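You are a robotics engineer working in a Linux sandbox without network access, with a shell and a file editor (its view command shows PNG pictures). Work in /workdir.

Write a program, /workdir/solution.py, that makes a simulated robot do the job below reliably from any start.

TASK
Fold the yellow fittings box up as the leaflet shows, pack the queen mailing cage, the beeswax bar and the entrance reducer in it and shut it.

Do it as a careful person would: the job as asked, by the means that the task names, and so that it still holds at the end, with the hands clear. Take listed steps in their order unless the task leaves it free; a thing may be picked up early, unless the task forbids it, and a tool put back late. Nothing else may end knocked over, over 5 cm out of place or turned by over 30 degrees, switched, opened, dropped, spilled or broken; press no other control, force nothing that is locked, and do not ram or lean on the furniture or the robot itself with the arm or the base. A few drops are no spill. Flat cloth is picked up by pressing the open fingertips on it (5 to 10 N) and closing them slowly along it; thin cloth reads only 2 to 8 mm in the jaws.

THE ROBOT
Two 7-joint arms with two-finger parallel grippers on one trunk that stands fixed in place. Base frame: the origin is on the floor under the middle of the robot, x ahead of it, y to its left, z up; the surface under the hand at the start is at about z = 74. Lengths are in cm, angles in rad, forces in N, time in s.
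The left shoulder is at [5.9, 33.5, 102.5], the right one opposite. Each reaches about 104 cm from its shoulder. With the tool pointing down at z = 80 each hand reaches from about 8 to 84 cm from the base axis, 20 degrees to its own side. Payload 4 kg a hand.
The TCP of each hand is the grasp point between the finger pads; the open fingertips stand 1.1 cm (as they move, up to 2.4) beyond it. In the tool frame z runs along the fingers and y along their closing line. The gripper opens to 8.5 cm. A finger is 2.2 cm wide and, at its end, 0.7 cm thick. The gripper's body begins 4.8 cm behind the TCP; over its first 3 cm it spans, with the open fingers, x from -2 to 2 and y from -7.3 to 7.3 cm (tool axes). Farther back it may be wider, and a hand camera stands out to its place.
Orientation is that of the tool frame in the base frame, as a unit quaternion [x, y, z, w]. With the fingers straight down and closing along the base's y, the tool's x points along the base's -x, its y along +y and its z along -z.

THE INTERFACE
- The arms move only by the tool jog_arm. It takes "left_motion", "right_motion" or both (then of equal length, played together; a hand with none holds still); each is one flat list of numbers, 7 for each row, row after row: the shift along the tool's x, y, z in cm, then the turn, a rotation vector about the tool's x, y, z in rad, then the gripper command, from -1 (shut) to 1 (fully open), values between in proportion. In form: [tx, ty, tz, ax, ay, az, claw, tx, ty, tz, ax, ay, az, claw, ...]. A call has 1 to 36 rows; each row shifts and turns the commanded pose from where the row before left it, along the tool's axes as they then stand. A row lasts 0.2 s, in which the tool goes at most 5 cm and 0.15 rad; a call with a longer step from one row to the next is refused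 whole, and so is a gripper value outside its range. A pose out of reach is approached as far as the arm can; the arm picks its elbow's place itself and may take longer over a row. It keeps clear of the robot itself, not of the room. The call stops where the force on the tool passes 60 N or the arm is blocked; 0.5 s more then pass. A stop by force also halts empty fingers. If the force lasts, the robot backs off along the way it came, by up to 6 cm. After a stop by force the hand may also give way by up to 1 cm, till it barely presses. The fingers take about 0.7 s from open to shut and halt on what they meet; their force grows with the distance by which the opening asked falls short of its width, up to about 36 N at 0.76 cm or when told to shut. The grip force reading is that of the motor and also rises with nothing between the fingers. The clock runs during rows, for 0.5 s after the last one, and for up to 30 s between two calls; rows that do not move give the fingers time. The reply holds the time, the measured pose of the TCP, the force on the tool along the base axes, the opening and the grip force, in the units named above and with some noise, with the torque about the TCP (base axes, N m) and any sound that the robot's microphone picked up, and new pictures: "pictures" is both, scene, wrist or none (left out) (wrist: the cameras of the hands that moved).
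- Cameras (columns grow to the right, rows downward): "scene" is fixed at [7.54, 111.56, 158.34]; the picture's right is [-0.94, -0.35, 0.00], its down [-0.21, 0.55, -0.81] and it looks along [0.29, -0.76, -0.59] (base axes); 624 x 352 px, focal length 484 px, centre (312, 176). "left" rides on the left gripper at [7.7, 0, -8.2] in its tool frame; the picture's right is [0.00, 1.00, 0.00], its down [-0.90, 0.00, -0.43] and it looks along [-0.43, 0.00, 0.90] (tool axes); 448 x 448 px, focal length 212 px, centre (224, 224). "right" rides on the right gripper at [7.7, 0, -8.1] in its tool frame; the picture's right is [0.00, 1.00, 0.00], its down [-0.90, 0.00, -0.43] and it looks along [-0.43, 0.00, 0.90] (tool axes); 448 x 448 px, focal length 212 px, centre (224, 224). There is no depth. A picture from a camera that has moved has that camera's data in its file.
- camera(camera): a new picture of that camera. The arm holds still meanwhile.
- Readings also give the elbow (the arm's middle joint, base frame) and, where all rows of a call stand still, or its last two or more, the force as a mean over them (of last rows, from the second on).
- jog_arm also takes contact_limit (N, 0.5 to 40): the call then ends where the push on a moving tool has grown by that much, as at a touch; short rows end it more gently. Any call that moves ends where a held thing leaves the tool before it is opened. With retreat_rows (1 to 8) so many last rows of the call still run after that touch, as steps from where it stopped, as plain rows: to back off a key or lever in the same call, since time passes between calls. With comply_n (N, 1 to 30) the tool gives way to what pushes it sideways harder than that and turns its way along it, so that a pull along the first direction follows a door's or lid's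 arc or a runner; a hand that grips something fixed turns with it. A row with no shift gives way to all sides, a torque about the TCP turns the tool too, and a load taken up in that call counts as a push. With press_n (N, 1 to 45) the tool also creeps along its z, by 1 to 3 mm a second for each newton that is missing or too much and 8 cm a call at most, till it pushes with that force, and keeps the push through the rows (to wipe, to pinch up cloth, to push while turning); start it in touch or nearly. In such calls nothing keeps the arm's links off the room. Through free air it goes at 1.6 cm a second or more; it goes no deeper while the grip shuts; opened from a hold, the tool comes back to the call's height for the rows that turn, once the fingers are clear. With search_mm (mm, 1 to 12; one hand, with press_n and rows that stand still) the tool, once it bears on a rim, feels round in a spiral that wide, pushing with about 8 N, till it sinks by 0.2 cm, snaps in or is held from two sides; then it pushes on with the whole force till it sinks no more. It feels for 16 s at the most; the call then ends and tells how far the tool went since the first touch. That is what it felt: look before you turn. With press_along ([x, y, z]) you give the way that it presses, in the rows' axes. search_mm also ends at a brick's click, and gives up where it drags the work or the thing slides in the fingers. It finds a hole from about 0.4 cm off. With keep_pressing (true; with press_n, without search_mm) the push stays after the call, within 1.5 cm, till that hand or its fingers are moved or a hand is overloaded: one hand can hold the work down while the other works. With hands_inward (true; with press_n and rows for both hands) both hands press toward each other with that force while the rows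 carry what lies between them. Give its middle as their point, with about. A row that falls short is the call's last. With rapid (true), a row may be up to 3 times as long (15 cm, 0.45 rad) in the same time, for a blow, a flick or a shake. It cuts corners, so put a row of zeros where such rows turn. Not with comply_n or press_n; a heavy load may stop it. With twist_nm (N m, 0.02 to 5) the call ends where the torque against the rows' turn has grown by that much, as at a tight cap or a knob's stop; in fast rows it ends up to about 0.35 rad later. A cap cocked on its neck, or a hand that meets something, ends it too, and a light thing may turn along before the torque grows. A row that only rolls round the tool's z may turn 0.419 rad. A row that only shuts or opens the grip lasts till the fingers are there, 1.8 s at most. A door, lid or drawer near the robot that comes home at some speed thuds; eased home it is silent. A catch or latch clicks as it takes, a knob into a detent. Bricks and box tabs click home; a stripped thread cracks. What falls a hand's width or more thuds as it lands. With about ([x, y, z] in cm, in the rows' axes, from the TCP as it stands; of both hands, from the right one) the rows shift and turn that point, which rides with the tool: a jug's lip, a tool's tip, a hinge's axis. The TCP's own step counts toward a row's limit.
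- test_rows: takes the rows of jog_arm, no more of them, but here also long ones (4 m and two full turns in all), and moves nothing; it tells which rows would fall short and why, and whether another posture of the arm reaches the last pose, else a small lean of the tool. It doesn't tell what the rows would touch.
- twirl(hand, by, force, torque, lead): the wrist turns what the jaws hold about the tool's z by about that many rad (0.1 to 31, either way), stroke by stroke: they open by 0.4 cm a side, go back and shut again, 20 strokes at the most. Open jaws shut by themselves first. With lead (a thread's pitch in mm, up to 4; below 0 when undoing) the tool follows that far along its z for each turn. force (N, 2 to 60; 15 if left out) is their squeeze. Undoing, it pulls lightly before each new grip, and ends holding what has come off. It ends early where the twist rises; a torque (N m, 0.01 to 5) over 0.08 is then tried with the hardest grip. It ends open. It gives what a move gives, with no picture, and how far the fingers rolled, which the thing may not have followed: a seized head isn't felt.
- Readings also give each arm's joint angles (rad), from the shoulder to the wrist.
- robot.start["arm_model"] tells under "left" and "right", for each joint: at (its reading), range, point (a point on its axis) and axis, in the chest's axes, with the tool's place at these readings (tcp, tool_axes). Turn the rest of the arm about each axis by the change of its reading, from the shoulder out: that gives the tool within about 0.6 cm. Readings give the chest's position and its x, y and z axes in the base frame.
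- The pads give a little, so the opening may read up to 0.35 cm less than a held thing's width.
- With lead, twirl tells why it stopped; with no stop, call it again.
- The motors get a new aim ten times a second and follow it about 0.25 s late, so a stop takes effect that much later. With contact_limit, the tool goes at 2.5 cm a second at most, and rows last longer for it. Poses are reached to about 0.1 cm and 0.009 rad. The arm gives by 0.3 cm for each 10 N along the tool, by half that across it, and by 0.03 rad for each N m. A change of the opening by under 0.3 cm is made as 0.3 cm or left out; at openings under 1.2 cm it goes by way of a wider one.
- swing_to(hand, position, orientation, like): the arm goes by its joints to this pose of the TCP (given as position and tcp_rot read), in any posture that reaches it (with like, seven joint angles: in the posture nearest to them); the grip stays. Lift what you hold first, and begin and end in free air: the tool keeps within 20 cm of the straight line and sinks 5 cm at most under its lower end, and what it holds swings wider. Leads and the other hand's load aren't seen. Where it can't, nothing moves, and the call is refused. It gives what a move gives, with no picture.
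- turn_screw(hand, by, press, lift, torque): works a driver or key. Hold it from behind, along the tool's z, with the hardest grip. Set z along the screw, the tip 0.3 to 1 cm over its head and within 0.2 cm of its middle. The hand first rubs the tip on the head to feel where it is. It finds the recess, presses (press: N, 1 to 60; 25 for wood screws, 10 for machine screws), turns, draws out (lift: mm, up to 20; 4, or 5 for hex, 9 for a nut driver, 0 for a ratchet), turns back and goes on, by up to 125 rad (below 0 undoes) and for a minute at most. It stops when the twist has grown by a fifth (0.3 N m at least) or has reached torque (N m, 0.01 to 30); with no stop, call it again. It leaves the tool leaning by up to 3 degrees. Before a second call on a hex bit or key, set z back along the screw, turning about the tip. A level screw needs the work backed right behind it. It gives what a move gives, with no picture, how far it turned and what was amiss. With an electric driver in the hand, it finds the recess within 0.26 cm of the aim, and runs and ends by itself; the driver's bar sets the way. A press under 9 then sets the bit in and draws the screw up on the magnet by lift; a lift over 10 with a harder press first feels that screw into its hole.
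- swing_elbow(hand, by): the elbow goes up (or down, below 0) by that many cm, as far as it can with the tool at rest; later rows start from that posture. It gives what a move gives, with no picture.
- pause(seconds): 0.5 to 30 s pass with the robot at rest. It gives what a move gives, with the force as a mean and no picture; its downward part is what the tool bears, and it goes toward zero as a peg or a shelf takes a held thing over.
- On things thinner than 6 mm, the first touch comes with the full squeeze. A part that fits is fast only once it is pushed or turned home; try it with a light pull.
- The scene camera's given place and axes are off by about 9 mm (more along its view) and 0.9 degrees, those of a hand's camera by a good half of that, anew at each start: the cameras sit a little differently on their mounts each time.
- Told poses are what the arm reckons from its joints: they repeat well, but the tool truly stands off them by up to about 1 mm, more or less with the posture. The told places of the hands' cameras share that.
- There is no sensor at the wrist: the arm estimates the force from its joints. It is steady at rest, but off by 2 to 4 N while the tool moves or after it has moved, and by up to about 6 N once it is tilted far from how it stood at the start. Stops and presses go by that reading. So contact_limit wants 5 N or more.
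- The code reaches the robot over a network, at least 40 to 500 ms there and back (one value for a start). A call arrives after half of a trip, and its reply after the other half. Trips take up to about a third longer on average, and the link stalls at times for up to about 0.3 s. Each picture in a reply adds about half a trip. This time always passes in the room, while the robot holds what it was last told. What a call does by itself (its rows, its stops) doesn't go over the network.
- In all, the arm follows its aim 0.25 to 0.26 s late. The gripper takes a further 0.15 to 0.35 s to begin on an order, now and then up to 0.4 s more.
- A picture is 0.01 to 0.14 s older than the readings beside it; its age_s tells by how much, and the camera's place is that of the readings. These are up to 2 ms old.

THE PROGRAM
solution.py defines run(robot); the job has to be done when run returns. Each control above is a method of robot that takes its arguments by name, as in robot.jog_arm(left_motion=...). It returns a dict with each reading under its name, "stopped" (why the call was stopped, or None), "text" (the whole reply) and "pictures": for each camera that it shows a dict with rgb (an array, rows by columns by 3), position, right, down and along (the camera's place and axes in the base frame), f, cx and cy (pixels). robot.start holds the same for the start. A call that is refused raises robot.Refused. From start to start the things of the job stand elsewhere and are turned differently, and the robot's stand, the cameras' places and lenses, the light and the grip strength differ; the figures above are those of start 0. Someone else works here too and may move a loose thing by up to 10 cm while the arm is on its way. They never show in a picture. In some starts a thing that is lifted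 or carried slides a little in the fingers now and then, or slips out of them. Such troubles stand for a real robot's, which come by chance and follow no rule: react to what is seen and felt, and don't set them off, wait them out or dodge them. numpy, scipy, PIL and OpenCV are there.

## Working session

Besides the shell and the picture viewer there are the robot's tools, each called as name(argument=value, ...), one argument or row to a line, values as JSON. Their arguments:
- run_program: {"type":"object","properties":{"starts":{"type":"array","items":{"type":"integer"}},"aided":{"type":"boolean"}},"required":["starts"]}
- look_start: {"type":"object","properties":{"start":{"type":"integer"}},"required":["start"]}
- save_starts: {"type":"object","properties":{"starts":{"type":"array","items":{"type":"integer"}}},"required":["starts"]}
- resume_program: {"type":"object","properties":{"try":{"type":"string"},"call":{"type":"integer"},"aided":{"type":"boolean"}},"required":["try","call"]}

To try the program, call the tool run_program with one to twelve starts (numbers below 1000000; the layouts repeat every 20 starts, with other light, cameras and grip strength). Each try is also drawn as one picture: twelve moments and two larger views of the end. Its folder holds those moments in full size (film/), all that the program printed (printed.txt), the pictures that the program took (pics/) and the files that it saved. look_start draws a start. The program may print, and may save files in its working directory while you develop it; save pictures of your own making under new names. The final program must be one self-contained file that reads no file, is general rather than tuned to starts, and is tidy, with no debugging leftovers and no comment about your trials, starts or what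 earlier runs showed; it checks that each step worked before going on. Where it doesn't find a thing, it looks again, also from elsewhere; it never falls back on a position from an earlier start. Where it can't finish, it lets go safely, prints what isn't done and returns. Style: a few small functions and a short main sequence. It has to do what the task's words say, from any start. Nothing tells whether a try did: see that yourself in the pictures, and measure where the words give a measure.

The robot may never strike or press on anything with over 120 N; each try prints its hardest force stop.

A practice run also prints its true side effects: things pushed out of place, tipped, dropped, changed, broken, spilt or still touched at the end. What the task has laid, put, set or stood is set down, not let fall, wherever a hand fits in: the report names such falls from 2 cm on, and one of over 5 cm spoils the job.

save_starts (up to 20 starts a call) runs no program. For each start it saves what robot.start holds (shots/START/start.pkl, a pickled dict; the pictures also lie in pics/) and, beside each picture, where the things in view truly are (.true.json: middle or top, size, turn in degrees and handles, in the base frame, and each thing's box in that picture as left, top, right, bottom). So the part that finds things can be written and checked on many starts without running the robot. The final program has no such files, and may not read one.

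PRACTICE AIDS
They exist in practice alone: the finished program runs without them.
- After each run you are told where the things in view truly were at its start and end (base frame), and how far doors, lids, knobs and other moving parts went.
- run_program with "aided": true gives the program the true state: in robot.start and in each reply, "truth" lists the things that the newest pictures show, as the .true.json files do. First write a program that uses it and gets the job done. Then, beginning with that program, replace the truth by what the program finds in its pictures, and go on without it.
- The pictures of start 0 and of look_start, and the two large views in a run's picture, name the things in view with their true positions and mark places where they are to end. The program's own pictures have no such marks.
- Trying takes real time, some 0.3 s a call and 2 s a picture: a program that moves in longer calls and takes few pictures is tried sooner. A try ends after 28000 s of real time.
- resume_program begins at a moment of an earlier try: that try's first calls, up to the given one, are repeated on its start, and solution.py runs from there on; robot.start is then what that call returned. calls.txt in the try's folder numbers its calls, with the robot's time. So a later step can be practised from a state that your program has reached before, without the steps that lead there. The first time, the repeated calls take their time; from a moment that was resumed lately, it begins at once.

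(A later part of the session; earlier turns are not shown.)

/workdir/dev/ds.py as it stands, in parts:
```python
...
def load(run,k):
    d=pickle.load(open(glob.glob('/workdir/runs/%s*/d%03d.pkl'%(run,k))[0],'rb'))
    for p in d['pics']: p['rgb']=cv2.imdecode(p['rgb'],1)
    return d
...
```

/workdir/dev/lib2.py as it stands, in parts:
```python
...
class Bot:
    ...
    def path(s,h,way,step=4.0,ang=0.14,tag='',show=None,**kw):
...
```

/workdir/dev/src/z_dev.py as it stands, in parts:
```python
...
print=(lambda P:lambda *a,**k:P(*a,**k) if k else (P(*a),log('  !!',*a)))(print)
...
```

```bash
cd /workdir; cat dev/src/g_rest.py dev/src/h_main.py dev/src/z_dev.py
```

```text
# ---------------------------------------------------------------- carrying the things

def look_around(job):
    """Views of the table and of the box from the right hand, one after the other."""
    arm = job.right
    x, y, _ = job.box.place
    for tip, lean in (((44, -8, 17), 0), ((54, -9, 17), -15), ((x + 3, y - 6, 17), 0), ((38, -18, 17), 0),
                      ((54, -20, 17), -15), ((x - 12, y - 8, 20), 0), ((x + 10, y - 8, 20), -10)):
        arm.travel(arm.over(tip, 0, (lean, 0), 8.5), 17)
        yield arm.view()


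def search(views, thing, box):
    return next((place for place in (find_thing(view, thing, box) for view in views) if place is not None), None)


def grasp_pose(arm, place, z, opening):
    """Across a thing that lies at place, with the camera on the robot's side."""
    yaw = (place[2] + 125) % 180 - 125
    return arm.over((*place[:2], z), yaw, opening=opening)


def pick_up(job, thing, place):
    arm, (_, width, height) = job.right, THINGS[thing]["size"]
    for _ in range(4):
        if place is None:
            raise Trouble(f"the {thing} is not to be seen")
        arm.travel(grasp_pose(arm, place, 8, width + 2.5), 9)
        aimed, place = place, find_thing(arm.view(), thing, job.box)
        if place is not None and np.linalg.norm((place - aimed)[:2]) < 1.5:
            break
    else:
        raise Trouble(f"the {thing} keeps moving")
    place[2] = aimed[2] + (place[2] - aimed[2] + 90) % 180 - 90
    above = arm.over((*place[:2], 6), arm.aim[3] + place[2] - aimed[2], opening=width + 2.5)
    arm.move([above])
    if arm.move([arm.shifted((0, 0, -5.45))], step=0.5, contact_limit=8):
        raise Trouble(f"a finger came down on something beside the {thing}")
    if not any(arm.grip(size - 0.6) > size - 0.4 for size in (width, height, 1.0)):
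        raise Trouble(f"the {thing} is not between the fingers")
    arm.carrying = True


def set_down(arm, pose_at):
    if arm.read("grip_width") < arm.aim[6] + 0.2:
        raise Trouble("the thing slipped out of the fingers")
    if not arm.move([pose_at(2)], step=1, contact_limit=8):
        arm.touch(pose_at(-0.2))
    if arm.height() > 1.5:
        arm.rise(7)
        raise Trouble("the thing came down on something else")
    arm.carrying = False
    arm.grip(arm.aim[6] + 1.5)
    arm.rise(9)


def pack(job, thing):
    arm, lane = job.right, THINGS[thing]["lane"]
    place = search(look_around(job), thing, job.box)
    pick_up(job, thing, place)
    opening, clear = arm.aim[6], 4 if in_frame(place[:2], job.box.place)[1] < -15 else 7

    def pose_at(z, v=0.2):
        return arm.at((lane, v, z), -90, opening=opening)

    arm.travel(pose_at(clear, -16), clear)
    hover(job, arm, pose_at, 7)
    set_down(arm, pose_at)
    arm.travel(arm.at((lane, -3, 12), -90, opening=8.5), 12)
    place = find_thing(arm.view(), thing, job.box)
    if place is None:
        place = search(look_around(job), thing, job.box)
    return place is None or np.all(np.abs(in_frame(place[:2], job.box.place)) < 7)


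# ---------------------------------------------------------------- making room

def in_frame(points, place):
    return (points - place[:2]) @ turn(z=place[2])[:2, :2]


def find_blank(job):
    if job.box.find([job.left.view(), job.right.view()]) > 0.5:
        return True
    job.left.travel(job.left.over((*np.random.uniform([40, 10], [52, 28]), 30), 0, opening=8.5), 24)
    return False


def calibrate(job, arm, stations):
    """Look at the blank from several sides, and fit the camera's true place along with the blank's."""
    views = []
    for u, v, z, yaw in stations:
        arm.travel(arm.at((u, v, z), yaw, opening=8.5), 12)
        views.append(arm.view())

    def solids(values):
        for view in views:
            view.mount = values[3:]
        return job.box.solids(values[:3])

    values = fit(views, solids, [*job.box.place, *arm.mount], np.array([9, 9, 9, *[0.6] * 6]), (4, 4, 4, 2, 1, 1))
    if any(found < 0.6 * expected for expected, found in (agreement([view], solids(values)) for view in views)):
        job.box.find(views[-1:])
        raise Trouble("the views of the blank do not agree")
    job.box.place, arm.mount = values[:3], values[3:]


def survey(job):
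    """Learn the cameras' true places, and choose a work place that leaves room before the leaflet."""
    left, right = job.left, job.right
    calibrate(job, left, ((4, 6, 20, 0), (4, 24, 16, 0), (0, 17, 4, 90), (-4, 10, 14, 180)))
    left.travel(left.over((46, 34, 22), 90, opening=8.5), 18)
    grid = table_grid(range(42, 64), range(18, 43))
    blocked = (~free_table([left.view()], job.box, grid)).sum(axis=1) > 1
    job.work_place = np.array([max(np.append(grid[blocked, 0, 0], 63).min() - 19, 36), 20, 0])
    left.travel(left.over((42, job.box.place[1] + 32, 22), 90), 22)
    calibrate(job, right, ((4, -16, 16, 0), (4, 0, 20, 0), (0, -12, 4, -90), (-4, -6, 14, -180)))
    return True


def in_the_way(job, points, margin):
    """Which points the blank passes on its way to the work place, or the hand that folds it there."""
    passed = np.zeros(points.shape[:-1], bool)
    for share in np.linspace(0, 1, 12):
        spots = in_frame(points[..., :2], job.box.place + share * (job.work_place - job.box.place))
        passed |= (abs(spots[..., 0]) < 14 + margin) & (spots[..., 1] > -18 - margin - 3 * (share == 1))
    return passed


def clear_away(job):
    """Move a thing that lies on the blank or in its way to the freest spot of the table."""
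    views, arm = list(itertools.islice(look_around(job), 4)), job.right
    for thing, about in THINGS.items():
        place = search(views, thing, job.box)
        if place is None:
            continue
        body = place[:2] + np.outer([-0.5, 0, 0.5], [cos(place[2]), sin(place[2])]) * about["size"][0]
        if in_the_way(job, body, 2).any():
            grid = table_grid(range(26, 72), range(-40, 10))
            free = free_table(views, job.box, grid) & ~in_the_way(job, grid, 2)
            room = cv2.distanceTransform(np.pad(np.uint8(free), 1), cv2.DIST_L2, 5)[1:-1, 1:-1]
            room[(abs(grid[..., 0] - 48) > 13) | (grid[..., 1] < -28)] = 0
            spot = *grid.reshape(-1, 3)[room.argmax(), :2], 0
            pick_up(job, thing, place)
            arm.travel(grasp_pose(arm, spot, 4, arm.aim[6]), 4)
            set_down(arm, lambda z: grasp_pose(arm, spot, z, arm.aim[6]))
            return False
    return True


def slide_blank(job):
    """Draw the blank to the work place with the fingertips of both hands."""
    box, spots = job.box, {job.left: (-2, 22), job.right: (-2, -2)}

    def poses(z):
        return {arm: arm.at((*spot, z), 90 * arm.sign, opening=3) for arm, spot in spots.items()}

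    job.left.travel(poses(11)[job.left])
    hover(job, job.right, lambda z: poses(z)[job.right])
    if np.all(np.abs(job.work_place - box.place) < [1.0, 1.5, 2.5]):
        job.overview()
        return True
    for arm in spots:
        arm.travel(poses(1.5)[arm])
        arm.touch(poses(-0.5)[arm])
    start, ways = box.place, []
    for share in np.linspace(0, 1, 30):
        box.place = start + (job.work_place - start) * share
        ways.append(poses(0))
    motions = {arm.side + "_motion": as_motion(ways[0][arm], [way[arm] for way in ways[:1] * 5 + ways]) for arm in spots}
    reading = job.robot.jog_arm(**motions, press_n=15)
    for arm in spots:
        arm.reading = reading
        arm.aim = arm.measured()
    for arm in spots:
        arm.rise(11)
    return False


# ---------------------------------------------------------------- the job

class Job:
    def __init__(self, robot):
        self.robot, self.box, self.views, self.work_place = robot, Box(), [], None
        self.left, self.right = Arm(robot, "left", self.box), Arm(robot, "right", self.box)

    def look(self):
        self.views = [self.left.view(), self.right.view()]
        self.box.follow(self.views)

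    def measure(self, *panels):
        return self.box.measure(self.views, *panels)

    def overview(self, expected=()):
        """Take both hands off the box and look at it from above, expecting these new angles."""
        if self.right.height() < 4 and self.right.aim[6] < 1.3:
            self.right.grip(3.5)
        self.left.rise(22)
        self.right.rise(11)
        for arm, v in ((self.right, -14), (self.left, 21))[::1 if self.right.aim[1] > self.box.place[1] else -1]:
            arm.travel(arm.at((6, v, 22), 0, opening=8.5), 22)
            arm.lift_elbow()
        self.box.angles.update(expected)
        self.box.flat = "floor"
        self.look()

    def carry_out(self, tries, step, *details):
        """Repeat a step till its own check is passed; after a trouble, let go and begin it anew."""
        trouble = None
        for _ in range(tries):
            try:
                if trouble and self.work_place is not None:
                    self.overview()
                trouble = None
                if step(self, *details):
                    return True
            except (Trouble, self.robot.Refused) as error:
                trouble = error
                print(f"{step.__name__}: {trouble}")
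                self.let_go()
        return False

    def let_go(self):
        for arm in (self.left, self.right):
            try:
                arm.let_go()
            except (Trouble, self.robot.Refused) as error:
                print(f"letting go: {error}")


STEPS = [
    ("find the blank", 4, find_blank),
    ("survey the table", 3, survey),
    ("clear the blank's way", 10, clear_away),
    ("slide the blank to the work place", 10, slide_blank),
    ("fold up the near side", 4, fold_side, NEAR),
    ("fold up the far side", 4, fold_side, FAR),
    ("fold in the front ears", 4, fold_front_ears),
    ("roll the front wall over and seat its tabs", 4, fold_front),
    ("fold in the back ears", 4, fold_back_ears),
    ("raise the back wall", 3, raise_back),
    ("lay the lid back", 3, lay_lid_back),
    ("crease the flap", 3, crease, "flap", (0, 26.75), (0, 1), 270, 108),
    ("crease the far wing", 3, crease, "far wing", (8.2, 20.3), (1, 0), 180, 170),
    ("crease the near wing", 3, crease, "near wing", (-8.2, 20.3), (-1, 0), 0, 170),
    ("stand the lid up", 3, raise_back),
    *[(f"pack the {thing}", 8, pack, thing) for thing in THINGS],
    ("shut the lid", 3, shut_lid)]


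def run(robot):
    job = Job(robot)
    for number, (_, *step) in enumerate(STEPS):
        if not job.carry_out(*step):
            job.let_go()
            print("Not done: " + "; ".join(name for name, *_ in STEPS[number:]))
            return
    print("The box is folded, packed and shut.")


import pickle, time, sys, traceback
np.set_printoptions(precision=2, suppress=True, linewidth=200)
DEBUG=[0,0]
def log(*a):
    with open('log.txt','a') as f: print(*a,file=f)
print=(lambda P:lambda *a,**k:P(*a,**k) if k else (P(*a),log('  !!',*a)))(print)
TRUE={'left side':'near side','right side':'far side','left front ear':'near front ear','right front ear':'far front ear','left back ear':'near back ear','right back ear':'far back ear','front wall':'front wall','wall top':'wall top','inner wall':'inner wall','back wall':'back wall','lid':'lid','lid flap':'flap','left lid wing':'near wing','right lid wing':'far wing'}
def short(n): return ''.join(w[0] for w in n.split()).upper() if ' ' in n else n.upper()[:3]
def true_state(truths):
    T={}
    for t in truths: T[t['name'].replace('yellow fittings box','').strip() or 'box']=t
    A=[];B=[]
    for n,q in (('box',(0,0)),('back wall',(0,7.65)),('front wall',(0,-7.65)),('left side',(-8.65,0)),('right side',(8.65,0))):
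        if n in T: A.append(q); B.append(T[n]['centre' if n=='box' else 'pivot'][:2])
    place=None
    if len(A)>2:
        A=np.array(A,float);B=np.array(B); a=A-A.mean(0); c=B-B.mean(0); yaw=np.degrees(np.arctan2((a[:,0]*c[:,1]-a[:,1]*c[:,0]).sum(),(a*c).sum()))
        place=np.array([*(B.mean(0)-turn(z=yaw)[:2,:2]@A.mean(0)),yaw])
    return place,{TRUE[n]:T[n]['now'] for n in T if n in TRUE},T
class Spy:
    def __init__(s,robot): s._r=robot; s.start=robot.start; s.Refused=robot.Refused; s.n=0; s.truth={}; s.fresh=[]; s.elbow=99; s.t=0; s.k=0
    def __getattr__(s,name):
        def call(**k):
            if VERBOSE and name=='jog_arm': k['pictures']='both'
            r=getattr(s._r,name)(**k); s.n+=1; s.t=r.get('time_s',s.t); box=JOB.box
            for t in r.get('truth') or []: s.truth[t['name']]=t; s.fresh.append(t)
            if name=='jog_arm' and box.place is not None:
                h='left' if 'left_motion' in k else 'right'; Q=Rotation.from_quat(r[h+'_tcp_rot']).as_matrix(); B=turn(z=box.place[2])
                tip=B.T@(r[h+'_position']+Q[:,2]*finger_length(r[h+'_grip_width'])-[*box.place[:2],74])
                line='%d %s %s tip %s F %s w %.2f %s'%(s.n,sys._getframe(2).f_code.co_name,h[0],tip,np.round(B.T@r[h+'_force']),r[h+'_grip_width'],'touch' if r['stopped'] else '')
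                if VERBOSE:
                    p,a,_=true_state(r.get('truth') or []); log('     ',line,'' if p is None else B[:2,:2].T@(p-box.place)[:2],' '.join('%s=%.0f'%(short(n),v) for n,v in a.items() if n in VERBOSE))
                with open('moves.txt','a') as f: print(line,r[h+'_elbow'],r[h+'_joint angles'],file=f)
                s.elbow=min(s.elbow,r['right_elbow'][1]-s.start['right_elbow'][1])
                if 'heard' in r['text']: log('   %d'%s.n,re.search('heard.*',r['text'])[0])
            return r
        return call
def wrap(owner,name):
    def deco(f):
        old=owner[name] if isinstance(owner,dict) else getattr(owner,name); new=lambda *a,**k:f(old,*a,**k)
        owner.__setitem__(name,new) if isinstance(owner,dict) else setattr(owner,name,new)
    return deco
def dump(kind,views,**k):
    R=JOB.robot; R.k+=1; b=JOB.box
    pickle.dump(dict(kind=kind,stage=JOB.stage,pics=[{**v.picture,'rgb':cv2.imencode('.png',v.picture['rgb'])[1]} for v in views],opening=[v.opening for v in views],mounts=[v.mount for v in views],truth=R.fresh,known=dict(R.truth),place=b.place,angles=dict(b.angles),flat=b.flat,n=R.n,**k),open('d%03d.pkl'%R.k,'wb'))
@wrap(View,'__init__')
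def _(old,s,p,o,*a): old(s,p,o,*a); s.opening=o
@wrap(Box,'settle')
def _(old,s,*a): s.q=old(s,*a); return s.q
@wrap(Box,'find')
def _(old,s,views): q=old(s,views); log('   wide search',s.place,'q %.2f'%q); return q
@wrap(Box,'follow')
def _(old,s,views):
    R=JOB.robot; dump('look',views); was=s.place
    try: old(s,views)
    finally:
        P=true_state(R.fresh)[0]; e=np.zeros(3) if P is None or s.flat=='lid' else s.place-P; JOB.err.append(e)
        if (abs(e)>[.15,.15,.5]).any() or s.q<.6 or abs(s.place-was).max()>1.2: log('  %d look%d'%(R.n,R.k),s.place,'moved',s.place-was,'err',e,'q %.2f'%s.q)
@wrap(Job,'look')
def _(old,s): s.robot.fresh=[]; old(s)
@wrap(Box,'measure')
def _(old,s,views,*panels):
    R=JOB.robot; r=old(s,views,*panels); A=true_state(R.fresh)[1]
    JOB.line+=' '+','.join('%s=%.0f'%(short(p),s.angles[p])+('/%.0f'%A[p] if p in A else '') for p in panels)+'(%d q%.2f)'%(R.k,s.q); return r
@wrap(globals(),'find_thing')
def _(old,view,thing,box):
    p=old(view,thing,box); T=JOB.robot.truth.get(thing)
    if not hasattr(view,'dumped'): dump('find',[view]); view.dumped=JOB.robot.k
    e='' if p is None or T is None else '/%.1f'%np.hypot(*(p[:2]-T['centre'][:2]))
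    JOB.line+=' %s%d:%s'%(thing[0],view.dumped,'-' if p is None else '%.0f,%.0f%s'%(*p[:2],e)); return p
@wrap(globals(),'fit')
def _(old,views,*a):
    x=old(views,*a)
    if len(views)>2: dump('survey',views); P=true_state(JOB.robot.fresh)[0]; log('   calib',x[:3],'err',None if P is None else x[:3]-P,x[3:],[round(float(f/e),2) for e,f in (agreement([v],a[0](x)) for v in views)])
    return x
def run(robot):
    global JOB
    job=JOB=Job(Spy(robot)); R=job.robot; job.err=[np.zeros(3)]; on=FIRST is None
    if not on:
        st=pickle.loads(STATE); job.box.place,job.box.angles,job.left.mount,job.right.mount,job.work_place=st
    for name,tries,step,*details in STEPS:
        on|=FIRST is not None and FIRST in name
        if not on: continue
        pickle.dump((job.box.place,job.box.angles,job.left.mount,job.right.mount,job.work_place),open('state_%d.pk'%R.n,'wb'))
        def traced(j,*d):
            j.line=''; j.stage=name; n=R.n; r='TROUBLE'; R.elbow=99
            try: r=step(j,*d); return r
            finally: log('%d %s:%s%s%s'%(n,name[:22],j.line,'' if r is not False and r!='TROUBLE' and r else ' => %s'%r,' ELBOW %.0f'%R.elbow if R.elbow<-3 else ''))
        traced.__name__=step.__name__; job.stage=name
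        if not job.carry_out(tries,traced,*details): job.let_go(); log('FAILED',name); break
        if step is survey: log('   work',job.work_place)
        if LAST and LAST in name: break
    else: log('DONE')
    log('t %.0f'%R.t,'rms',np.sqrt(np.mean(np.square(job.err),0)))
```

```bash
cd /workdir; dev/ll 2 220; tail -30 runs/049_start2/moves.txt | cut -c1-220
```

```text
#### /workdir/runs/049_start12
   wide search [37.57 18.18 22.64] q 0.92
0 find the blank:
   calib [37.65 18.28 22.8 ] err [ 0.05 -0.02  0.17] [-0.05  0.    0.1  -0.08  0.35  0.11] [0.98, 1.0, 0.96, 0.98]
   calib [37.7  18.34 22.58] err [ 0.1   0.04 -0.05] [ 0.21  0.06  0.58 -0.04 -0.14 -0.29] [0.98, 0.96, 0.96, 0.96]
2 survey the table:
   work [38. 20.  0.]
25 clear the blank's way: q3:28,-2/0.3 q4:28,-3/0.3 => False
47 clear the blank's way: q5:60,-14/0.2 b5:45,-7/0.2 e5:55,1/0.8 e6:56,1/0.1 => False
68 clear the blank's way: q7:60,-14/0.2 b7:45,-7/0.2 e7:35,-16/0.2 ELBOW -5
77 slide the blank to the: => False ELBOW -5
  93 look9 [38.53 19.95 11.71] moved [ 0.53 -0.05 11.71] err [ 0.07  0.05 -0.16] q 0.97
89 slide the blank to the: => False
  108 look11 [38.82 20.19  6.07] moved [0.82 0.19 6.07] err [ 0.12 -0.01  0.08] q 0.94
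104 slide the blank to the: => False
  123 look13 [38.78 20.2   4.87] moved [0.78 0.2  4.87] err [0.06 0.   0.11] q 0.96
119 slide the blank to the: => False
  135 look14 [38.78 20.22  4.34] moved [0.78 0.22 4.34] err [ 0.08  0.04 -0.06] q 0.95
131 slide the blank to the: => False
  147 look15 [38.76 20.22  4.29] moved [0.76 0.22 4.29] err [0.06 0.02 0.06] q 0.95
143 slide the blank to the: => False
  159 look16 [38.58 20.22  3.68] moved [0.58 0.22 3.68] err [ 0.06  0.06 -0.  ] q 0.96
155 slide the blank to the: => False
  171 look17 [38.6  20.2   3.63] moved [0.6  0.2  3.63] err [ 0.08  0.04 -0.06] q 0.96
167 slide the blank to the: => False
  183 look18 [38.57 20.21  3.37] moved [0.57 0.21 3.37] err [0.03 0.03 0.03] q 0.95
179 slide the blank to the: => False
  195 look19 [38.61 20.21  3.45] moved [0.61 0.21 3.45] err [0.07 0.03 0.12] q 0.96
191 slide the blank to the: => False
FAILED slide the blank to the work place
t 369 rms [0.07 0.04 0.09]
#### /workdir/runs/049_start2
   wide search [47.38 24.99 -9.7 ] q 0.75
0 find the blank:
   calib [47.11 25.7  -9.3 ] err [ 0.01  0.12 -0.08] [ 0.26 -0.55  0.19  0.14  0.46 -0.34] [0.95, 1.0, 0.98, 0.96]
   calib [47.12 25.4  -9.29] err [ 0.02 -0.18 -0.08] [-0.01  0.41 -0.35  0.8   0.34 -0.27] [0.88, 0.91, 0.94, 0.86]
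2 survey the table:
   work [44. 20.  0.]
25 clear the blank's way: q3:43,-1/7.7 q4:42,11/19.2 q5:- => TROUBLE
  !! clear_away: the queen mailing cage is not to be seen
  48 look6 [47.06 25.35 -9.32] moved [-0.05 -0.05 -0.02] err [-0.03 -0.22 -0.25] q 0.87
48 clear the blank's way: q7:43,-0/8.3 q8:42,-9/0.0 q9:43,-0/8.3 q10:42,11/19.4 q11:- => TROUBLE
  !! clear_away: the queen mailing cage keeps moving
  76 look12 [47.05 25.37 -9.38] moved [-0.01  0.02 -0.07] err [-0.04 -0.19 -0.32] q 0.89
76 clear the blank's way: q13:43,-0/8.3 q14:41,11/19.4 q15:- => TROUBLE
  !! clear_away: the queen mailing cage is not to be seen
  99 look16 [47.05 25.39 -9.4 ] moved [ 0.    0.02 -0.01] err [-0.04 -0.18 -0.33] q 0.89
99 clear the blank's way: q17:43,-0/8.3 q18:41,11/19.4 q19:- => TROUBLE
  !! clear_away: the queen mailing cage is not to be seen
  121 look20 [47.1  25.76 -9.34] moved [0.04 0.37 0.05] err [ 0.01  0.2  -0.28] q 0.87
121 clear the blank's way: q21:42,-9/0.1 b21:- b22:- b23:43,1/1.0 b24:43,-0/0.1 => False
140 clear the blank's way: q25:42,-9/0.1 b25:55,-12/0.1 e25:64,-2/0.3
149 slide the blank to the: => False
  165 look27 [45.03 21.68 -3.51] moved [ 1.03  1.68 -3.51] err [ 0.    0.14 -0.02] q 0.83
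161 slide the blank to the: => False
  180 look29 [44.56 20.91 -2.35] moved [ 0.56  0.91 -2.35] err [-0.02  0.15 -0.13] q 0.91
  183 look30 [44.59 20.91 -2.29] moved [0.03 0.   0.07] err [0.01 0.15 0.  ] q 0.85
  191 look31 [44.56 20.97 -2.36] moved [-0.03  0.05 -0.07] err [-0.03  0.21 -0.05] q 0.87
176 slide the blank to the:
  195 look32 [44.62 20.91 -2.29] moved [ 0.07 -0.06  0.07] err [ 0.04  0.15 -0.01] q 0.75
  213 look35 [45.08 20.56 -2.4 ] moved [-0.   -0.05 -0.  ] err [-0.   -0.18 -0.12] q 0.62
191 fold up the near side: NS=25/25(34 q0.66) => TROUBLE
  !! fold_side: right hand out of reach, approached as far as the arm can: row 6 (row 6: the arm would meet the other arm; short by 0.4 cm and 0.0 rad)
  231 look36 [45.07 20.61 -2.49] moved [-0.01  0.04 -0.09] err [-0.04 -0.15 -0.19] q 0.74
   wide search [47.91 24.02  8.38] q 0.05
  242 look38 [45.13 20.54 -2.43] moved [-0.04 -0.31 -0.04] err [-0.01 -0.2   0.02] q 0.05
231 fold up the near side: => TROUBLE
  !! fold_side: right hand out of reach, approached as far as the arm can: row 6 (row 6: the arm would meet the other arm; short by 0.5 cm and 0.0 rad)
  !! fold_side: right hand out of reach, approached as far as the arm can: row 1 (row 1: the arm would meet the other arm; short by 0.5 cm and 0.0 rad)
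  !! fold_side: the right hand does not get to its place
FAILED fold up the near side
t 473 rms [0.03 0.15 0.16]
clear_away: the queen mailing cage is not to be seen
fold_side: right hand out of reach, approached as far as the arm can: row 6 (row 6: the arm would meet the other arm; short by 0.4 cm and 0.0 rad)
fold_side: right hand out of reach, approached as far as the arm can: row 6 (row 6: the arm would meet the other arm; short by 0.5 cm and 0.0 rad)
fold_side: right hand out of reach, approached as far as the arm can: row 1 (row 1: the arm would meet the other arm; short by 0.5 cm and 0.0 rad)
fold_side: the right hand does not get to its place
218 fold_side r tip [-6.09  0.1   1.63] F [-10.  -5.  10.] w 3.08  [18.41, 1.9, 122.51] [1.246, 1.068, 0.548, 1.068, -0.532, 1.141, 2.386]
219 fold_side r tip [-6.89 -0.01  3.04] F [-0.  1. -0.] w 3.01 touch [17.51, 1.5, 123.69] [1.265, 1.035, 0.548, 1.093, -0.517, 1.143, 2.37]
220 fold_side r tip [-12.76  -0.04  11.02] F [-1. -0. -2.] w 3.01  [12.81, -1.1, 128.99] [1.381, 0.88, 0.572, 1.152, -0.459, 1.232, 2.274]
221 rise l tip [5.5  0.23 0.34] F [-1.  2.  1.] w 3.01 touch [33.7, 27.0, 133.6] [0.232, 0.738, -0.056, 1.81, 0.068, 0.583, -0.283]
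222 rise l tip [ 5.07  0.19 22.07] F [-2.  2. -0.] w 3.01  [22.41, 29.9, 141.11] [0.222, 0.408, -0.077, 1.55, 0.035, 1.18, -0.26]
223 rise r tip [-12.77  -0.02  21.61] F [-1.  1. -0.] w 3.01  [13.0, -3.5, 131.7] [1.36, 0.794, 0.59, 0.958, -0.41, 1.489, 2.217]
224 travel r tip [  4.58 -12.58  22.07] F [-27.  10.   4.] w 8.50  [21.38, -7.91, 132.6] [1.044, 0.764, 0.597, 1.047, -0.372, 1.41, 2.646]
225 travel r tip [  5.26 -13.49  21.95] F [-35.  17.   2.] w 8.50  [22.0, -8.4, 132.6] [1.016, 0.764, 0.595, 1.052, -0.382, 1.412, 2.627]
226 travel r tip [  5.92 -13.94  21.94] F [-36.  18.   2.] w 8.50  [23.02, -8.61, 132.3] [0.984, 0.775, 0.588, 1.028, -0.398, 1.436, 2.627]
228 travel l tip [ 5.9  21.05 21.87] F [-1.  2. -1.] w 8.50  [22.78, 47.2, 138.31] [-0.668, 0.562, -0.785, 1.527, 0.414, 1.225, 3.005]
232 travel r tip [-15.37   0.67  15.78] F [-1. -1.  1.] w 2.97  [14.0, -3.51, 131.41] [1.325, 0.805, 0.438, 1.094, -0.389, 1.319, 2.082]
233 travel r tip [-18.76   0.04  14.11] F [ 0. -2.  1.] w 2.97  [11.01, -3.6, 132.21] [1.424, 0.78, 0.429, 1.201, -0.318, 1.227, 2.096]
234 travel l tip [ 5.46  0.07 10.96] F [-1.  2.  0.] w 3.04  [27.2, 26.78, 138.3] [0.309, 0.552, 0.054, 1.712, -0.035, 0.88, -0.201]
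237 pin l tip [5.42 0.06 1.4 ] F [-1.  3. -1.] w 3.04  [33.2, 27.01, 134.0] [0.237, 0.723, -0.044, 1.789, 0.051, 0.63, -0.271]
238 touch l tip [5.48 0.07 0.33] F [-2.  4.  1.] w 3.04 touch [33.9, 27.19, 133.39] [0.222, 0.745, -0.066, 1.792, 0.08, 0.606, -0.295]
239 press l tip [5.48 0.06 0.28] F [-8.  4. 30.] w 3.15  [33.92, 26.99, 133.4] [0.229, 0.747, -0.061, 1.794, 0.084, 0.599, -0.3]
240 travel r tip [-16.11  -0.06  11.04] F [-0. -1. -1.] w 2.97  [13.0, -2.41, 130.52] [1.363, 0.836, 0.407, 1.19, -0.325, 1.182, 2.142]
243 get_under r tip [-16.11  -0.01   0.74] F [-2. -0. -1.] w 2.97  [14.1, 0.68, 126.3] [1.351, 0.962, 0.368, 1.29, -0.374, 0.96, 2.182]
244 fold_side r tip [-6.45 -0.07  2.42] F [-4. -0.  2.] w 3.01  [20.31, 0.09, 124.2] [1.178, 1.021, 0.363, 1.08, -0.351, 1.1, 2.278]
245 fold_side r tip [-6.15 -0.05  1.95] F [-7. -3.  6.] w 3.04  [20.73, 0.21, 123.82] [1.171, 1.033, 0.36, 1.07, -0.351, 1.1, 2.281]
246 fold_side r tip [-6.05 -0.04  1.79] F [-7. -3.  7.] w 3.01  [20.67, 0.18, 123.71] [1.169, 1.035, 0.358, 1.07, -0.351, 1.096, 2.281]
247 fold_side r tip [-12.78   0.06  11.02] F [-1. -0. -0.] w 2.97  [14.99, -2.19, 129.7] [1.304, 0.86, 0.408, 1.138, -0.33, 1.208, 2.187]
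248 rise l tip [5.61 0.36 0.32] F [-2.  4. -0.] w 2.97 touch [33.9, 27.1, 133.42] [0.225, 0.747, -0.065, 1.791, 0.08, 0.606, -0.297]
249 rise l tip [ 5.4   0.36 21.97] F [-1.  1. -1.] w 2.97  [22.49, 29.91, 141.09] [0.216, 0.41, -0.084, 1.55, 0.045, 1.169, -0.269]
250 rise r tip [-12.69   0.07  21.43] F [-1. -0. -0.] w 2.97  [14.8, -4.48, 132.19] [1.292, 0.782, 0.431, 0.946, -0.302, 1.47, 2.15]
251 rise r tip [-12.75  -0.01  21.52] F [-1.  0. -1.] w 2.97  [14.71, -4.6, 132.3] [1.293, 0.778, 0.431, 0.949, -0.3, 1.47, 2.149]
252 travel r tip [  4.65 -12.71  22.07] F [-23.  11.   1.] w 8.50  [22.62, -9.71, 133.31] [0.972, 0.742, 0.442, 1.049, -0.265, 1.384, 2.566]
253 travel r tip [  5.12 -13.3   22.  ] F [-35.  16.   2.] w 8.50  [23.4, -10.01, 133.1] [0.944, 0.749, 0.433, 1.035, -0.276, 1.403, 2.573]
254 travel r tip [  8.78 -16.9   21.95] F [ 3. -6.  1.] w 8.50  [25.6, -11.19, 132.7] [0.859, 0.763, 0.452, 1.012, -0.3, 1.424, 2.543]
255 travel r tip [  5.38 -13.18  22.09] F [-0. -0.  1.] w 8.50  [25.41, -10.59, 132.39] [0.878, 0.775, 0.401, 0.974, -0.335, 1.47, 2.527]
```

```bash
cd /workdir; grep " r tip" runs/049_start2/moves.txt | cut -c1-200 | awk 'NR%2==1' | sed 's/tip//' | head -80
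```

```text
17 travel r  [  3.91 -16.01  16.  ] F [-1. -1. -0.] w 8.50  [34.4, -17.91, 129.6] [0.511, 0.878, -0.623, 1.08, 0.48, 1.316, 1.913]
21 travel r  [  0.05 -12.     4.05] F [-1. -1. -1.] w 8.50  [32.09, -9.8, 126.01] [0.744, 0.983, -0.276, 1.159, 0.265, 1.037, 0.374]
24 travel r  [-4.01 -5.93 13.99] F [ 0. -2.  1.] w 8.50  [24.8, -4.8, 127.39] [0.998, 0.935, 0.065, 0.873, -0.052, 1.33, -1.11]
27 travel r  [  2.22 -33.46  17.08] F [-1. -0. -1.] w 8.50  [29.48, -31.99, 137.42] [0.073, 0.604, -0.799, 1.651, 0.475, 1.093, 2.131]
31 travel r  [ 3.98 -5.45 16.85] F [-2.  1.  1.] w 8.50  [34.4, -8.6, 121.69] [0.73, 1.105, -0.654, 0.534, 0.581, 1.574, 2.091]
35 travel r  [  0.22 -26.61   7.89] F [-0. -1.  1.] w 5.71  [30.0, -20.89, 134.9] [0.49, 0.696, -0.356, 1.628, 0.295, 0.88, 0.644]
38 travel r  [ -3.1  -15.33   8.  ] F [-1. -0.  0.] w 5.71  [34.59, -16.61, 128.69] [0.541, 0.908, -0.686, 1.335, 0.593, 1.103, 1.705]
41 let_go r  [ -3.16 -15.42  16.44] F [-2. -0. -0.] w 7.24  [32.51, -18.2, 131.61] [0.532, 0.815, -0.73, 1.236, 0.532, 1.278, 1.756]
45 travel r  [  6.07 -14.04  21.96] F [-0. -0. -1.] w 8.50  [34.91, -16.5, 128.21] [0.538, 0.922, -0.7, 0.803, 0.538, 1.552, 1.963]
51 travel r  [ 12.4  -32.77  17.07] F [-1.  0.  0.] w 8.50  [26.61, -27.41, 138.71] [0.291, 0.539, -0.38, 1.641, 0.471, 0.829, 2.248]
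55 travel r  [ -2.   -44.3   17.02] F [-0.  0.  0.] w 8.50  [18.5, -33.3, 142.6] [0.026, 0.309, -0.515, 1.984, 0.197, 0.892, 2.496]
59 rise r  [ -0.07 -25.87   9.04] F [-0. -1. -1.] w 5.71  [25.91, -17.29, 136.1] [0.689, 0.646, -0.061, 1.625, 0.052, 0.871, 0.827]
62 rise r  [  0.62 -34.24   9.04] F [ 0.  0. -1.] w 5.71  [28.49, -26.89, 137.5] [0.293, 0.593, -0.436, 1.815, 0.328, 0.805, 2.032]
65 rise r  [ -0.18 -25.94   9.01] F [-1. -1. -1.] w 5.71  [26.23, -17.59, 136.11] [0.672, 0.648, -0.087, 1.623, 0.07, 0.876, 0.829]
68 grip r  [ -3.09 -15.15   8.41] F [-0.  0. -2.] w 7.24  [31.0, -14.3, 130.61] [0.661, 0.843, -0.431, 1.337, 0.37, 1.037, 1.857]
72 rise r  [ -3.15 -15.13  22.01] F [-1. -0. -1.] w 7.21  [27.71, -16.81, 134.72] [0.665, 0.705, -0.457, 1.131, 0.297, 1.363, 1.923]
77 travel r  [  2.36 -33.48  17.05] F [1. 1. 0.] w 8.50  [24.5, -26.29, 139.7] [0.375, 0.49, -0.3, 1.667, 0.166, 1.011, 2.409]
81 travel r  [ 4.01 -5.44 16.95] F [-2. -1. -2.] w 8.50  [31.71, -6.81, 122.99] [0.81, 1.065, -0.257, 0.527, 0.225, 1.548, 2.197]
84 travel r  [ -1.79 -44.34  17.01] F [ 0. -1. -1.] w 8.50  [17.91, -31.3, 142.8] [0.187, 0.293, -0.307, 1.976, 0.112, 0.899, 2.587]
88 rise r  [ -0.15 -26.01   9.07] F [-1.  0. -1.] w 5.71  [24.52, -15.69, 136.09] [0.773, 0.642, 0.077, 1.627, -0.065, 0.881, 0.937]
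91 grip r  [ -3.12 -15.21   8.4 ] F [-1.  0. -0.] w 7.24  [29.02, -12.71, 131.29] [0.742, 0.82, -0.279, 1.34, 0.244, 1.016, 1.937]
95 rise r  [ -3.15 -15.25  22.06] F [ 0. -0.  0.] w 7.24  [25.8, -15.59, 135.29] [0.74, 0.682, -0.302, 1.136, 0.195, 1.351, 1.981]
100 travel r  [  2.44 -33.46  16.98] F [-1.  1. -0.] w 8.50  [25.0, -27.0, 139.49] [0.337, 0.499, -0.354, 1.665, 0.192, 1.011, 2.393]
104 travel r  [ 3.89 -5.47 17.05] F [-1.  0.  0.] w 8.50  [31.89, -7.11, 123.32] [0.801, 1.059, -0.295, 0.543, 0.258, 1.538, 2.192]
108 travel r  [ -0.07 -25.92   7.9 ] F [ 0. -1. -0.] w 5.71  [25.52, -16.0, 135.7] [0.738, 0.661, 0.023, 1.635, -0.023, 0.848, 0.895]
111 travel r  [ -3.11 -15.25   7.91] F [-1. -1. -0.] w 5.71  [29.41, -12.98, 131.22] [0.726, 0.826, -0.307, 1.339, 0.265, 1.021, 1.932]
114 let_go r  [ -3.09 -15.28  16.33] F [ 0. -1. -0.] w 7.24  [27.6, -15.1, 133.79] [0.714, 0.735, -0.339, 1.237, 0.241, 1.21, 1.955]
118 travel r  [  6.06 -13.93  22.04] F [-0. -1. -0.] w 8.50  [31.61, -14.11, 130.0] [0.654, 0.862, -0.332, 0.805, 0.251, 1.506, 2.093]
124 travel r  [ 12.54 -33.13  16.95] F [-1. -1. -1.] w 8.50  [23.9, -23.2, 139.3] [0.529, 0.506, -0.016, 1.649, 0.201, 0.773, 2.477]
128 travel r  [ -1.76 -44.73  17.03] F [-1.  1. -0.] w 8.50  [16.7, -29.7, 142.99] [0.344, 0.271, -0.108, 1.991, 0.037, 0.88, 2.676]
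132 pick_up r  [ -0.07 -26.16   5.98] F [ 0. -1. -1.] w 5.92  [23.79, -12.49, 134.61] [0.874, 0.698, 0.234, 1.66, -0.213, 0.806, 1.07]
134 grip r  [ -0.07 -26.15   0.08] F [-1.  0. -0.] w 3.33  [26.19, -10.7, 131.9] [0.852, 0.794, 0.199, 1.689, -0.23, 0.679, 1.084]
136 travel r  [ 14.   -35.96   4.07] F [-1. -1. -1.] w 3.33  [35.1, -25.1, 131.79] [0.283, 0.801, -0.204, 1.504, 0.192, 0.852, 2.587]
138 touch r  [ 13.94 -35.96   0.07] F [-1. -1.  3.] w 3.33  [36.91, -24.51, 129.69] [0.286, 0.869, -0.197, 1.52, 0.213, 0.775, 2.571]
140 rise r  [ 13.82 -36.03   8.83] F [-1.  0. -2.] w 4.38  [33.2, -26.21, 133.79] [0.264, 0.733, -0.243, 1.47, 0.201, 0.962, 2.585]
142 travel r  [  2.4  -33.78  16.93] F [ 1. -1. -1.] w 8.47  [24.5, -26.11, 139.7] [0.384, 0.492, -0.29, 1.665, 0.162, 1.009, 2.409]
146 travel r  [ 3.99 -5.4  16.95] F [-1. -1. -0.] w 8.47  [31.3, -6.7, 123.4] [0.819, 1.054, -0.232, 0.546, 0.208, 1.52, 2.196]
151 travel r  [-1.86 -1.98 10.96] F [-1. -1. -1.] w 3.04  [26.8, -1.32, 120.72] [1.004, 1.121, 0.148, 0.532, -0.136, 1.497, 0.476]
157 touch r  [-1.95 -1.96  0.34] F [-1.  0.  0.] w 3.04 touch [27.4, 0.01, 117.49] [1.007, 1.204, 0.131, 0.689, -0.131, 1.257, 0.485]
163 travel r  [-1.95 -2.01 10.93] F [ 0. -0. -1.] w 2.97  [24.5, -5.91, 128.79] [0.986, 0.894, 0.072, 1.025, -0.056, 1.225, 0.649]
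171 travel r  [-2.06 -1.94  1.54] F [-0. -1. -0.] w 2.97  [26.61, -2.8, 123.29] [0.986, 1.051, 0.066, 1.0, -0.068, 1.091, 0.59]
176 rise r  [-1.68 -1.14 11.04] F [ 0.  0. -1.] w 2.97  [25.01, -6.0, 128.59] [0.974, 0.899, 0.037, 1.007, -0.03, 1.216, 0.632]
181 travel r  [-2.02 -2.01 10.95] F [-1. -1. -0.] w 2.97  [25.21, -5.53, 127.92] [0.977, 0.922, 0.047, 0.963, -0.037, 1.257, 0.59]
188 travel r  [  6.01 -14.03  21.94] F [-2. -1. -1.] w 8.50  [30.2, -17.13, 133.0] [0.602, 0.763, -0.29, 0.997, 0.197, 1.408, 2.257]
199 travel r  [-15.59  -0.07  11.06] F [-1. -1. -0.] w 3.01  [22.52, -6.6, 130.7] [1.03, 0.84, -0.281, 1.173, 0.222, 1.162, 1.789]
203 touch r  [-15.64   0.     0.05] F [-0. -1.  0.] w 3.01 touch [24.3, -3.41, 126.09] [1.033, 0.979, -0.264, 1.272, 0.271, 0.929, 1.752]
205 pry_up r  [-11.89  -0.01   4.12] F [-12.  -4.   7.] w 3.08  [26.1, -5.09, 126.7] [0.965, 0.962, -0.295, 1.164, 0.26, 1.065, 1.838]
207 rise r  [-16.06  -0.05  10.9 ] F [-2.  0.  0.] w 3.01  [22.8, -6.81, 130.8] [1.018, 0.838, -0.318, 1.19, 0.253, 1.155, 1.761]
211 travel r  [-16.07   0.03  11.  ] F [ 0. -0. -2.] w 3.01  [15.91, -4.0, 131.38] [1.258, 0.812, 0.187, 1.199, -0.148, 1.145, 2.033]
215 fold_side r  [-6.81  0.05  2.75] F [-11.  -4.   8.] w 3.08  [18.61, 1.1, 123.68] [1.234, 1.035, 0.487, 1.08, -0.468, 1.136, 2.346]
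217 fold_side r  [-6.21  0.08  1.9 ] F [-12.  -5.  10.] w 3.11  [18.3, 1.9, 122.61] [1.248, 1.065, 0.55, 1.066, -0.532, 1.148, 2.382]
219 fold_side r  [-6.89 -0.01  3.04] F [-0.  1. -0.] w 3.01 touch [17.51, 1.5, 123.69] [1.265, 1.035, 0.548, 1.093, -0.517, 1.143, 2.37]
223 rise r  [-12.77  -0.02  21.61] F [-1.  1. -0.] w 3.01  [13.0, -3.5, 131.7] [1.36, 0.794, 0.59, 0.958, -0.41, 1.489, 2.217]
225 travel r  [  5.26 -13.49  21.95] F [-35.  17.   2.] w 8.50  [22.0, -8.4, 132.6] [1.016, 0.764, 0.595, 1.052, -0.382, 1.412, 2.627]
232 travel r  [-15.37   0.67  15.78] F [-1. -1.  1.] w 2.97  [14.0, -3.51, 131.41] [1.325, 0.805, 0.438, 1.094, -0.389, 1.319, 2.082]
240 travel r  [-16.11  -0.06  11.04] F [-0. -1. -1.] w 2.97  [13.0, -2.41, 130.52] [1.363, 0.836, 0.407, 1.19, -0.325, 1.182, 2.142]
244 fold_side r  [-6.45 -0.07  2.42] F [-4. -0.  2.] w 3.01  [20.31, 0.09, 124.2] [1.178, 1.021, 0.363, 1.08, -0.351, 1.1, 2.278]
246 fold_side r  [-6.05 -0.04  1.79] F [-7. -3.  7.] w 3.01  [20.67, 0.18, 123.71] [1.169, 1.035, 0.358, 1.07, -0.351, 1.096, 2.281]
250 rise r  [-12.69   0.07  21.43] F [-1. -0. -0.] w 2.97  [14.8, -4.48, 132.19] [1.292, 0.782, 0.431, 0.946, -0.302, 1.47, 2.15]
252 travel r  [  4.65 -12.71  22.07] F [-23.  11.   1.] w 8.50  [22.62, -9.71, 133.31] [0.972, 0.742, 0.442, 1.049, -0.265, 1.384, 2.566]
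254 travel r  [  8.78 -16.9   21.95] F [ 3. -6.  1.] w 8.50  [25.6, -11.19, 132.7] [0.859, 0.763, 0.452, 1.012, -0.3, 1.424, 2.543]
```

```bash
cd /workdir; tail -22 runs/049_start12/moves.txt | cut -c1-200; python3 - <<E
import pickle,numpy as np
s=pickle.load(open('shots/2/start.pkl','rb')) if __import__('os').path.exists('shots/2/start.pkl') else None
print(s['arm_model'] if s else None)
E
cat dev/fk.py | head -60
```

```text
184 travel l tip [-2.08 21.94  1.48] F [ 0. -0.  0.] w 2.99  [24.52, 45.91, 138.01] [-0.583, 0.571, -0.368, 2.295, 0.567, 0.365, 1.236]
185 touch l tip [-2.08 21.96  0.34] F [ 1. -1.  2.] w 2.99 touch [25.78, 45.7, 137.41] [-0.545, 0.599, -0.321, 2.306, 0.6, 0.318, 1.208]
186 travel r tip [-1.99 -1.94  1.53] F [0. 2. 1.] w 2.99  [26.01, -5.2, 127.0] [0.962, 0.951, -0.133, 1.246, 0.133, 0.951, 0.513]
187 touch r tip [-1.97 -2.    0.35] F [1. 1. 2.] w 2.99 touch [26.31, -4.88, 126.4] [0.962, 0.969, -0.133, 1.251, 0.136, 0.929, 0.511]
188 traced l tip [-2.56 22.03  0.28] F [-5. -1. 15.] w 3.07  [26.02, 45.92, 137.21] [-0.548, 0.607, -0.337, 2.292, 0.62, 0.339, 1.239]
189 rise l tip [-2.22 22.08  0.74] F [ 1. -0.  2.] w 2.99 touch [25.39, 46.2, 137.41] [-0.571, 0.597, -0.36, 2.286, 0.606, 0.349, 1.255]
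190 rise l tip [-2.56 22.01 11.07] F [-0.  0.  1.] w 2.99  [15.28, 43.7, 142.11] [-0.812, 0.353, -0.648, 2.176, 0.33, 0.717, 1.503]
191 rise r tip [-1.4  -1.8  10.91] F [-1.  2.  1.] w 2.99  [24.01, -7.8, 131.0] [0.969, 0.827, -0.136, 1.173, 0.117, 1.141, 0.464]
192 travel l tip [-1.99 21.98 10.95] F [-0.  1.  0.] w 2.99  [15.5, 44.01, 142.01] [-0.812, 0.363, -0.649, 2.168, 0.332, 0.71, 1.513]
193 travel r tip [-1.93 -1.94 11.02] F [1. 2. 1.] w 2.99  [23.88, -7.88, 131.18] [0.969, 0.822, -0.14, 1.18, 0.113, 1.145, 0.463]
196 travel l tip [-2.08 21.94  1.52] F [-0. -0.  1.] w 2.99  [24.38, 46.0, 138.0] [-0.59, 0.571, -0.377, 2.297, 0.579, 0.367, 1.227]
197 touch l tip [-2.02 21.99  0.34] F [0. 1. 2.] w 2.99 touch [25.79, 45.8, 137.3] [-0.55, 0.599, -0.328, 2.306, 0.613, 0.318, 1.197]
198 travel r tip [-1.91 -1.97  1.53] F [ 1.  2. -0.] w 2.99  [26.2, -5.29, 126.9] [0.956, 0.953, -0.143, 1.246, 0.147, 0.951, 0.504]
199 touch r tip [-1.94 -2.01  0.36] F [1. 2. 1.] w 2.99 touch [26.4, -5.0, 126.29] [0.956, 0.97, -0.143, 1.251, 0.148, 0.929, 0.503]
200 traced l tip [-2.53 22.02  0.3 ] F [-6.  2. 15.] w 3.13  [25.99, 46.21, 137.11] [-0.56, 0.611, -0.349, 2.288, 0.625, 0.344, 1.234]
201 rise l tip [-2.13 22.09  0.81] F [ 1.  1. -0.] w 2.99 touch [25.29, 46.49, 137.29] [-0.585, 0.6, -0.377, 2.279, 0.613, 0.363, 1.257]
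202 rise l tip [-2.65 22.01 10.98] F [ 0. -0.  0.] w 2.99  [15.09, 43.79, 142.09] [-0.824, 0.353, -0.66, 2.183, 0.339, 0.709, 1.494]
203 rise r tip [-1.38 -1.87 10.96] F [ 1.  2. -1.] w 2.99  [24.0, -8.09, 131.18] [0.962, 0.822, -0.147, 1.185, 0.129, 1.129, 0.456]
204 grip l tip [-2.64 21.99 11.08] F [ 0. -0.  0.] w 4.47  [15.21, 43.9, 142.1] [-0.822, 0.356, -0.658, 2.182, 0.339, 0.71, 1.494]
205 let_go l tip [-2.5  21.96 19.09] F [1. 0. 0.] w 4.47  [10.02, 39.59, 143.88] [-0.937, 0.192, -0.738, 2.033, 0.159, 0.983, 1.679]
206 grip r tip [-1.37 -1.86 11.21] F [ 1.  3. -0.] w 4.52  [24.0, -8.09, 131.18] [0.962, 0.82, -0.147, 1.183, 0.129, 1.133, 0.456]
207 let_go r tip [-1.48 -1.92 19.22] F [ 2.  1. -1.] w 4.52  [22.79, -9.79, 133.3] [0.962, 0.75, -0.159, 1.054, 0.12, 1.33, 0.466]
{'left': {'at': [0.4749, 0.47508, 0.8135, 1.56347, -0.35587, 1.25664, -2.74645], 'range': [[-3.05433, 3.05433], [-2.19911, 2.19911], [-3.05433, 3.05433], [0.03491, 2.53073], [-3.05433, 3.05433], [-2.04204, 2.04204], [-3.05433, 3.05433]], 'point': [[6.0, 33.0, -12.84], [6.25, 33.48, 0.0], [15.09, 29.64, 18.71], [23.82, 24.67, 37.2], [42.3, 31.7, 30.58], [51.61, 35.56, 27.32], [51.63, 35.56, 10.58]], 'axis': [[0.0, 0.0, -1.0], [0.4573, 0.8893, 0.0], [0.4068, -0.2092, 0.8893], [-0.2605, 0.9064, 0.3324], [0.8786, 0.3653, -0.3076], [-0.3837, 0.9235, 0.0009], [0.0009, 0.0013, -1.0]], 'slides': [False, False, False, False, False, False, False], 'tcp': [51.65, 35.58, -3.63], 'tool_axes': [[-1.0, 0.0014, -0.0009], [0.0014, 1.0, 0.0013], [0.0009, 0.0013, -1.0]]}, 'right': {'at': [-0.13683, 0.58032, -0.76009, 1.47725, 0.41137, 1.24896, 2.46702], 'range': [[-3.05433, 3.05433], [-2.19911, 2.19911], [-3.05433, 3.05433], [0.03491, 2.53073], [-3.05433, 3.05433], [-2.04204, 2.04204], [-3.05433, 3.05433]], 'point':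 [[6.0, -33.0, -12.84], [5.93, -33.53, 0.0], [17.27, -35.74, 17.59], [28.4, -36.81, 35.43], [43.56, -24.0, 29.05], [51.41, -17.73, 25.68], [51.4, -17.75, 8.94]], 'axis': [[0.0, 0.0, 1.0], [0.1365, 0.9906, 0.0], [-0.5432, 0.0748, -0.8362], [-0.4719, 0.7966, 0.3778], [-0.7421, -0.5902, 0.3176], [-0.6228, 0.7823, -0.0016], [0.0, 0.002, 1.0]], 'slides': [False, False, False, False, False, False, False], 'tcp': [51.4, -17.78, -5.27], 'tool_axes': [[-1.0, 0.0022, 0.0], [0.0022, 1.0, -0.002], [0.0, -0.002, -1.0]]}}
import numpy as np, pickle
from scipy.spatial.transform import Rotation as Rot
np.set_printoptions(precision=2, suppress=True, linewidth=160)
def fk(S,h,q):
    m=S['arm_model'][h]
    Rm=np.eye(3); t=np.zeros(3); pts=[]
    for p,a,q0,qq in zip(m['point'],m['axis'],m['at'],q):
        p=Rm@np.array(p)+t; a=Rm@np.array(a); pts.append(p)
        Q=Rot.from_rotvec(a*(qq-q0)).as_matrix(); Rm=Q@Rm; t=Q@(t-p)+p
    pts.append(Rm@np.array(m['tcp'])+t)
    return np.array(pts)+S['chest position'],Rm@np.array(m['tool_axes']).T
if __name__=='__main__':
    S=pickle.load(open('shots/4/start.pkl','rb'))
    print(fk(S,'right',[-0.476, 0.81, -0.956, 2.019, -0.173, 0.316, 2.918])[0])
    print(fk(S,'right',S['right_joint angles'])[0], S['right_elbow'])
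    for i in range(20):
        S=pickle.load(open('shots/%d/start.pkl'%i,'rb')); print(i,S['right_elbow'],S['right_position'],S['left_elbow'],S['left_position'])
```

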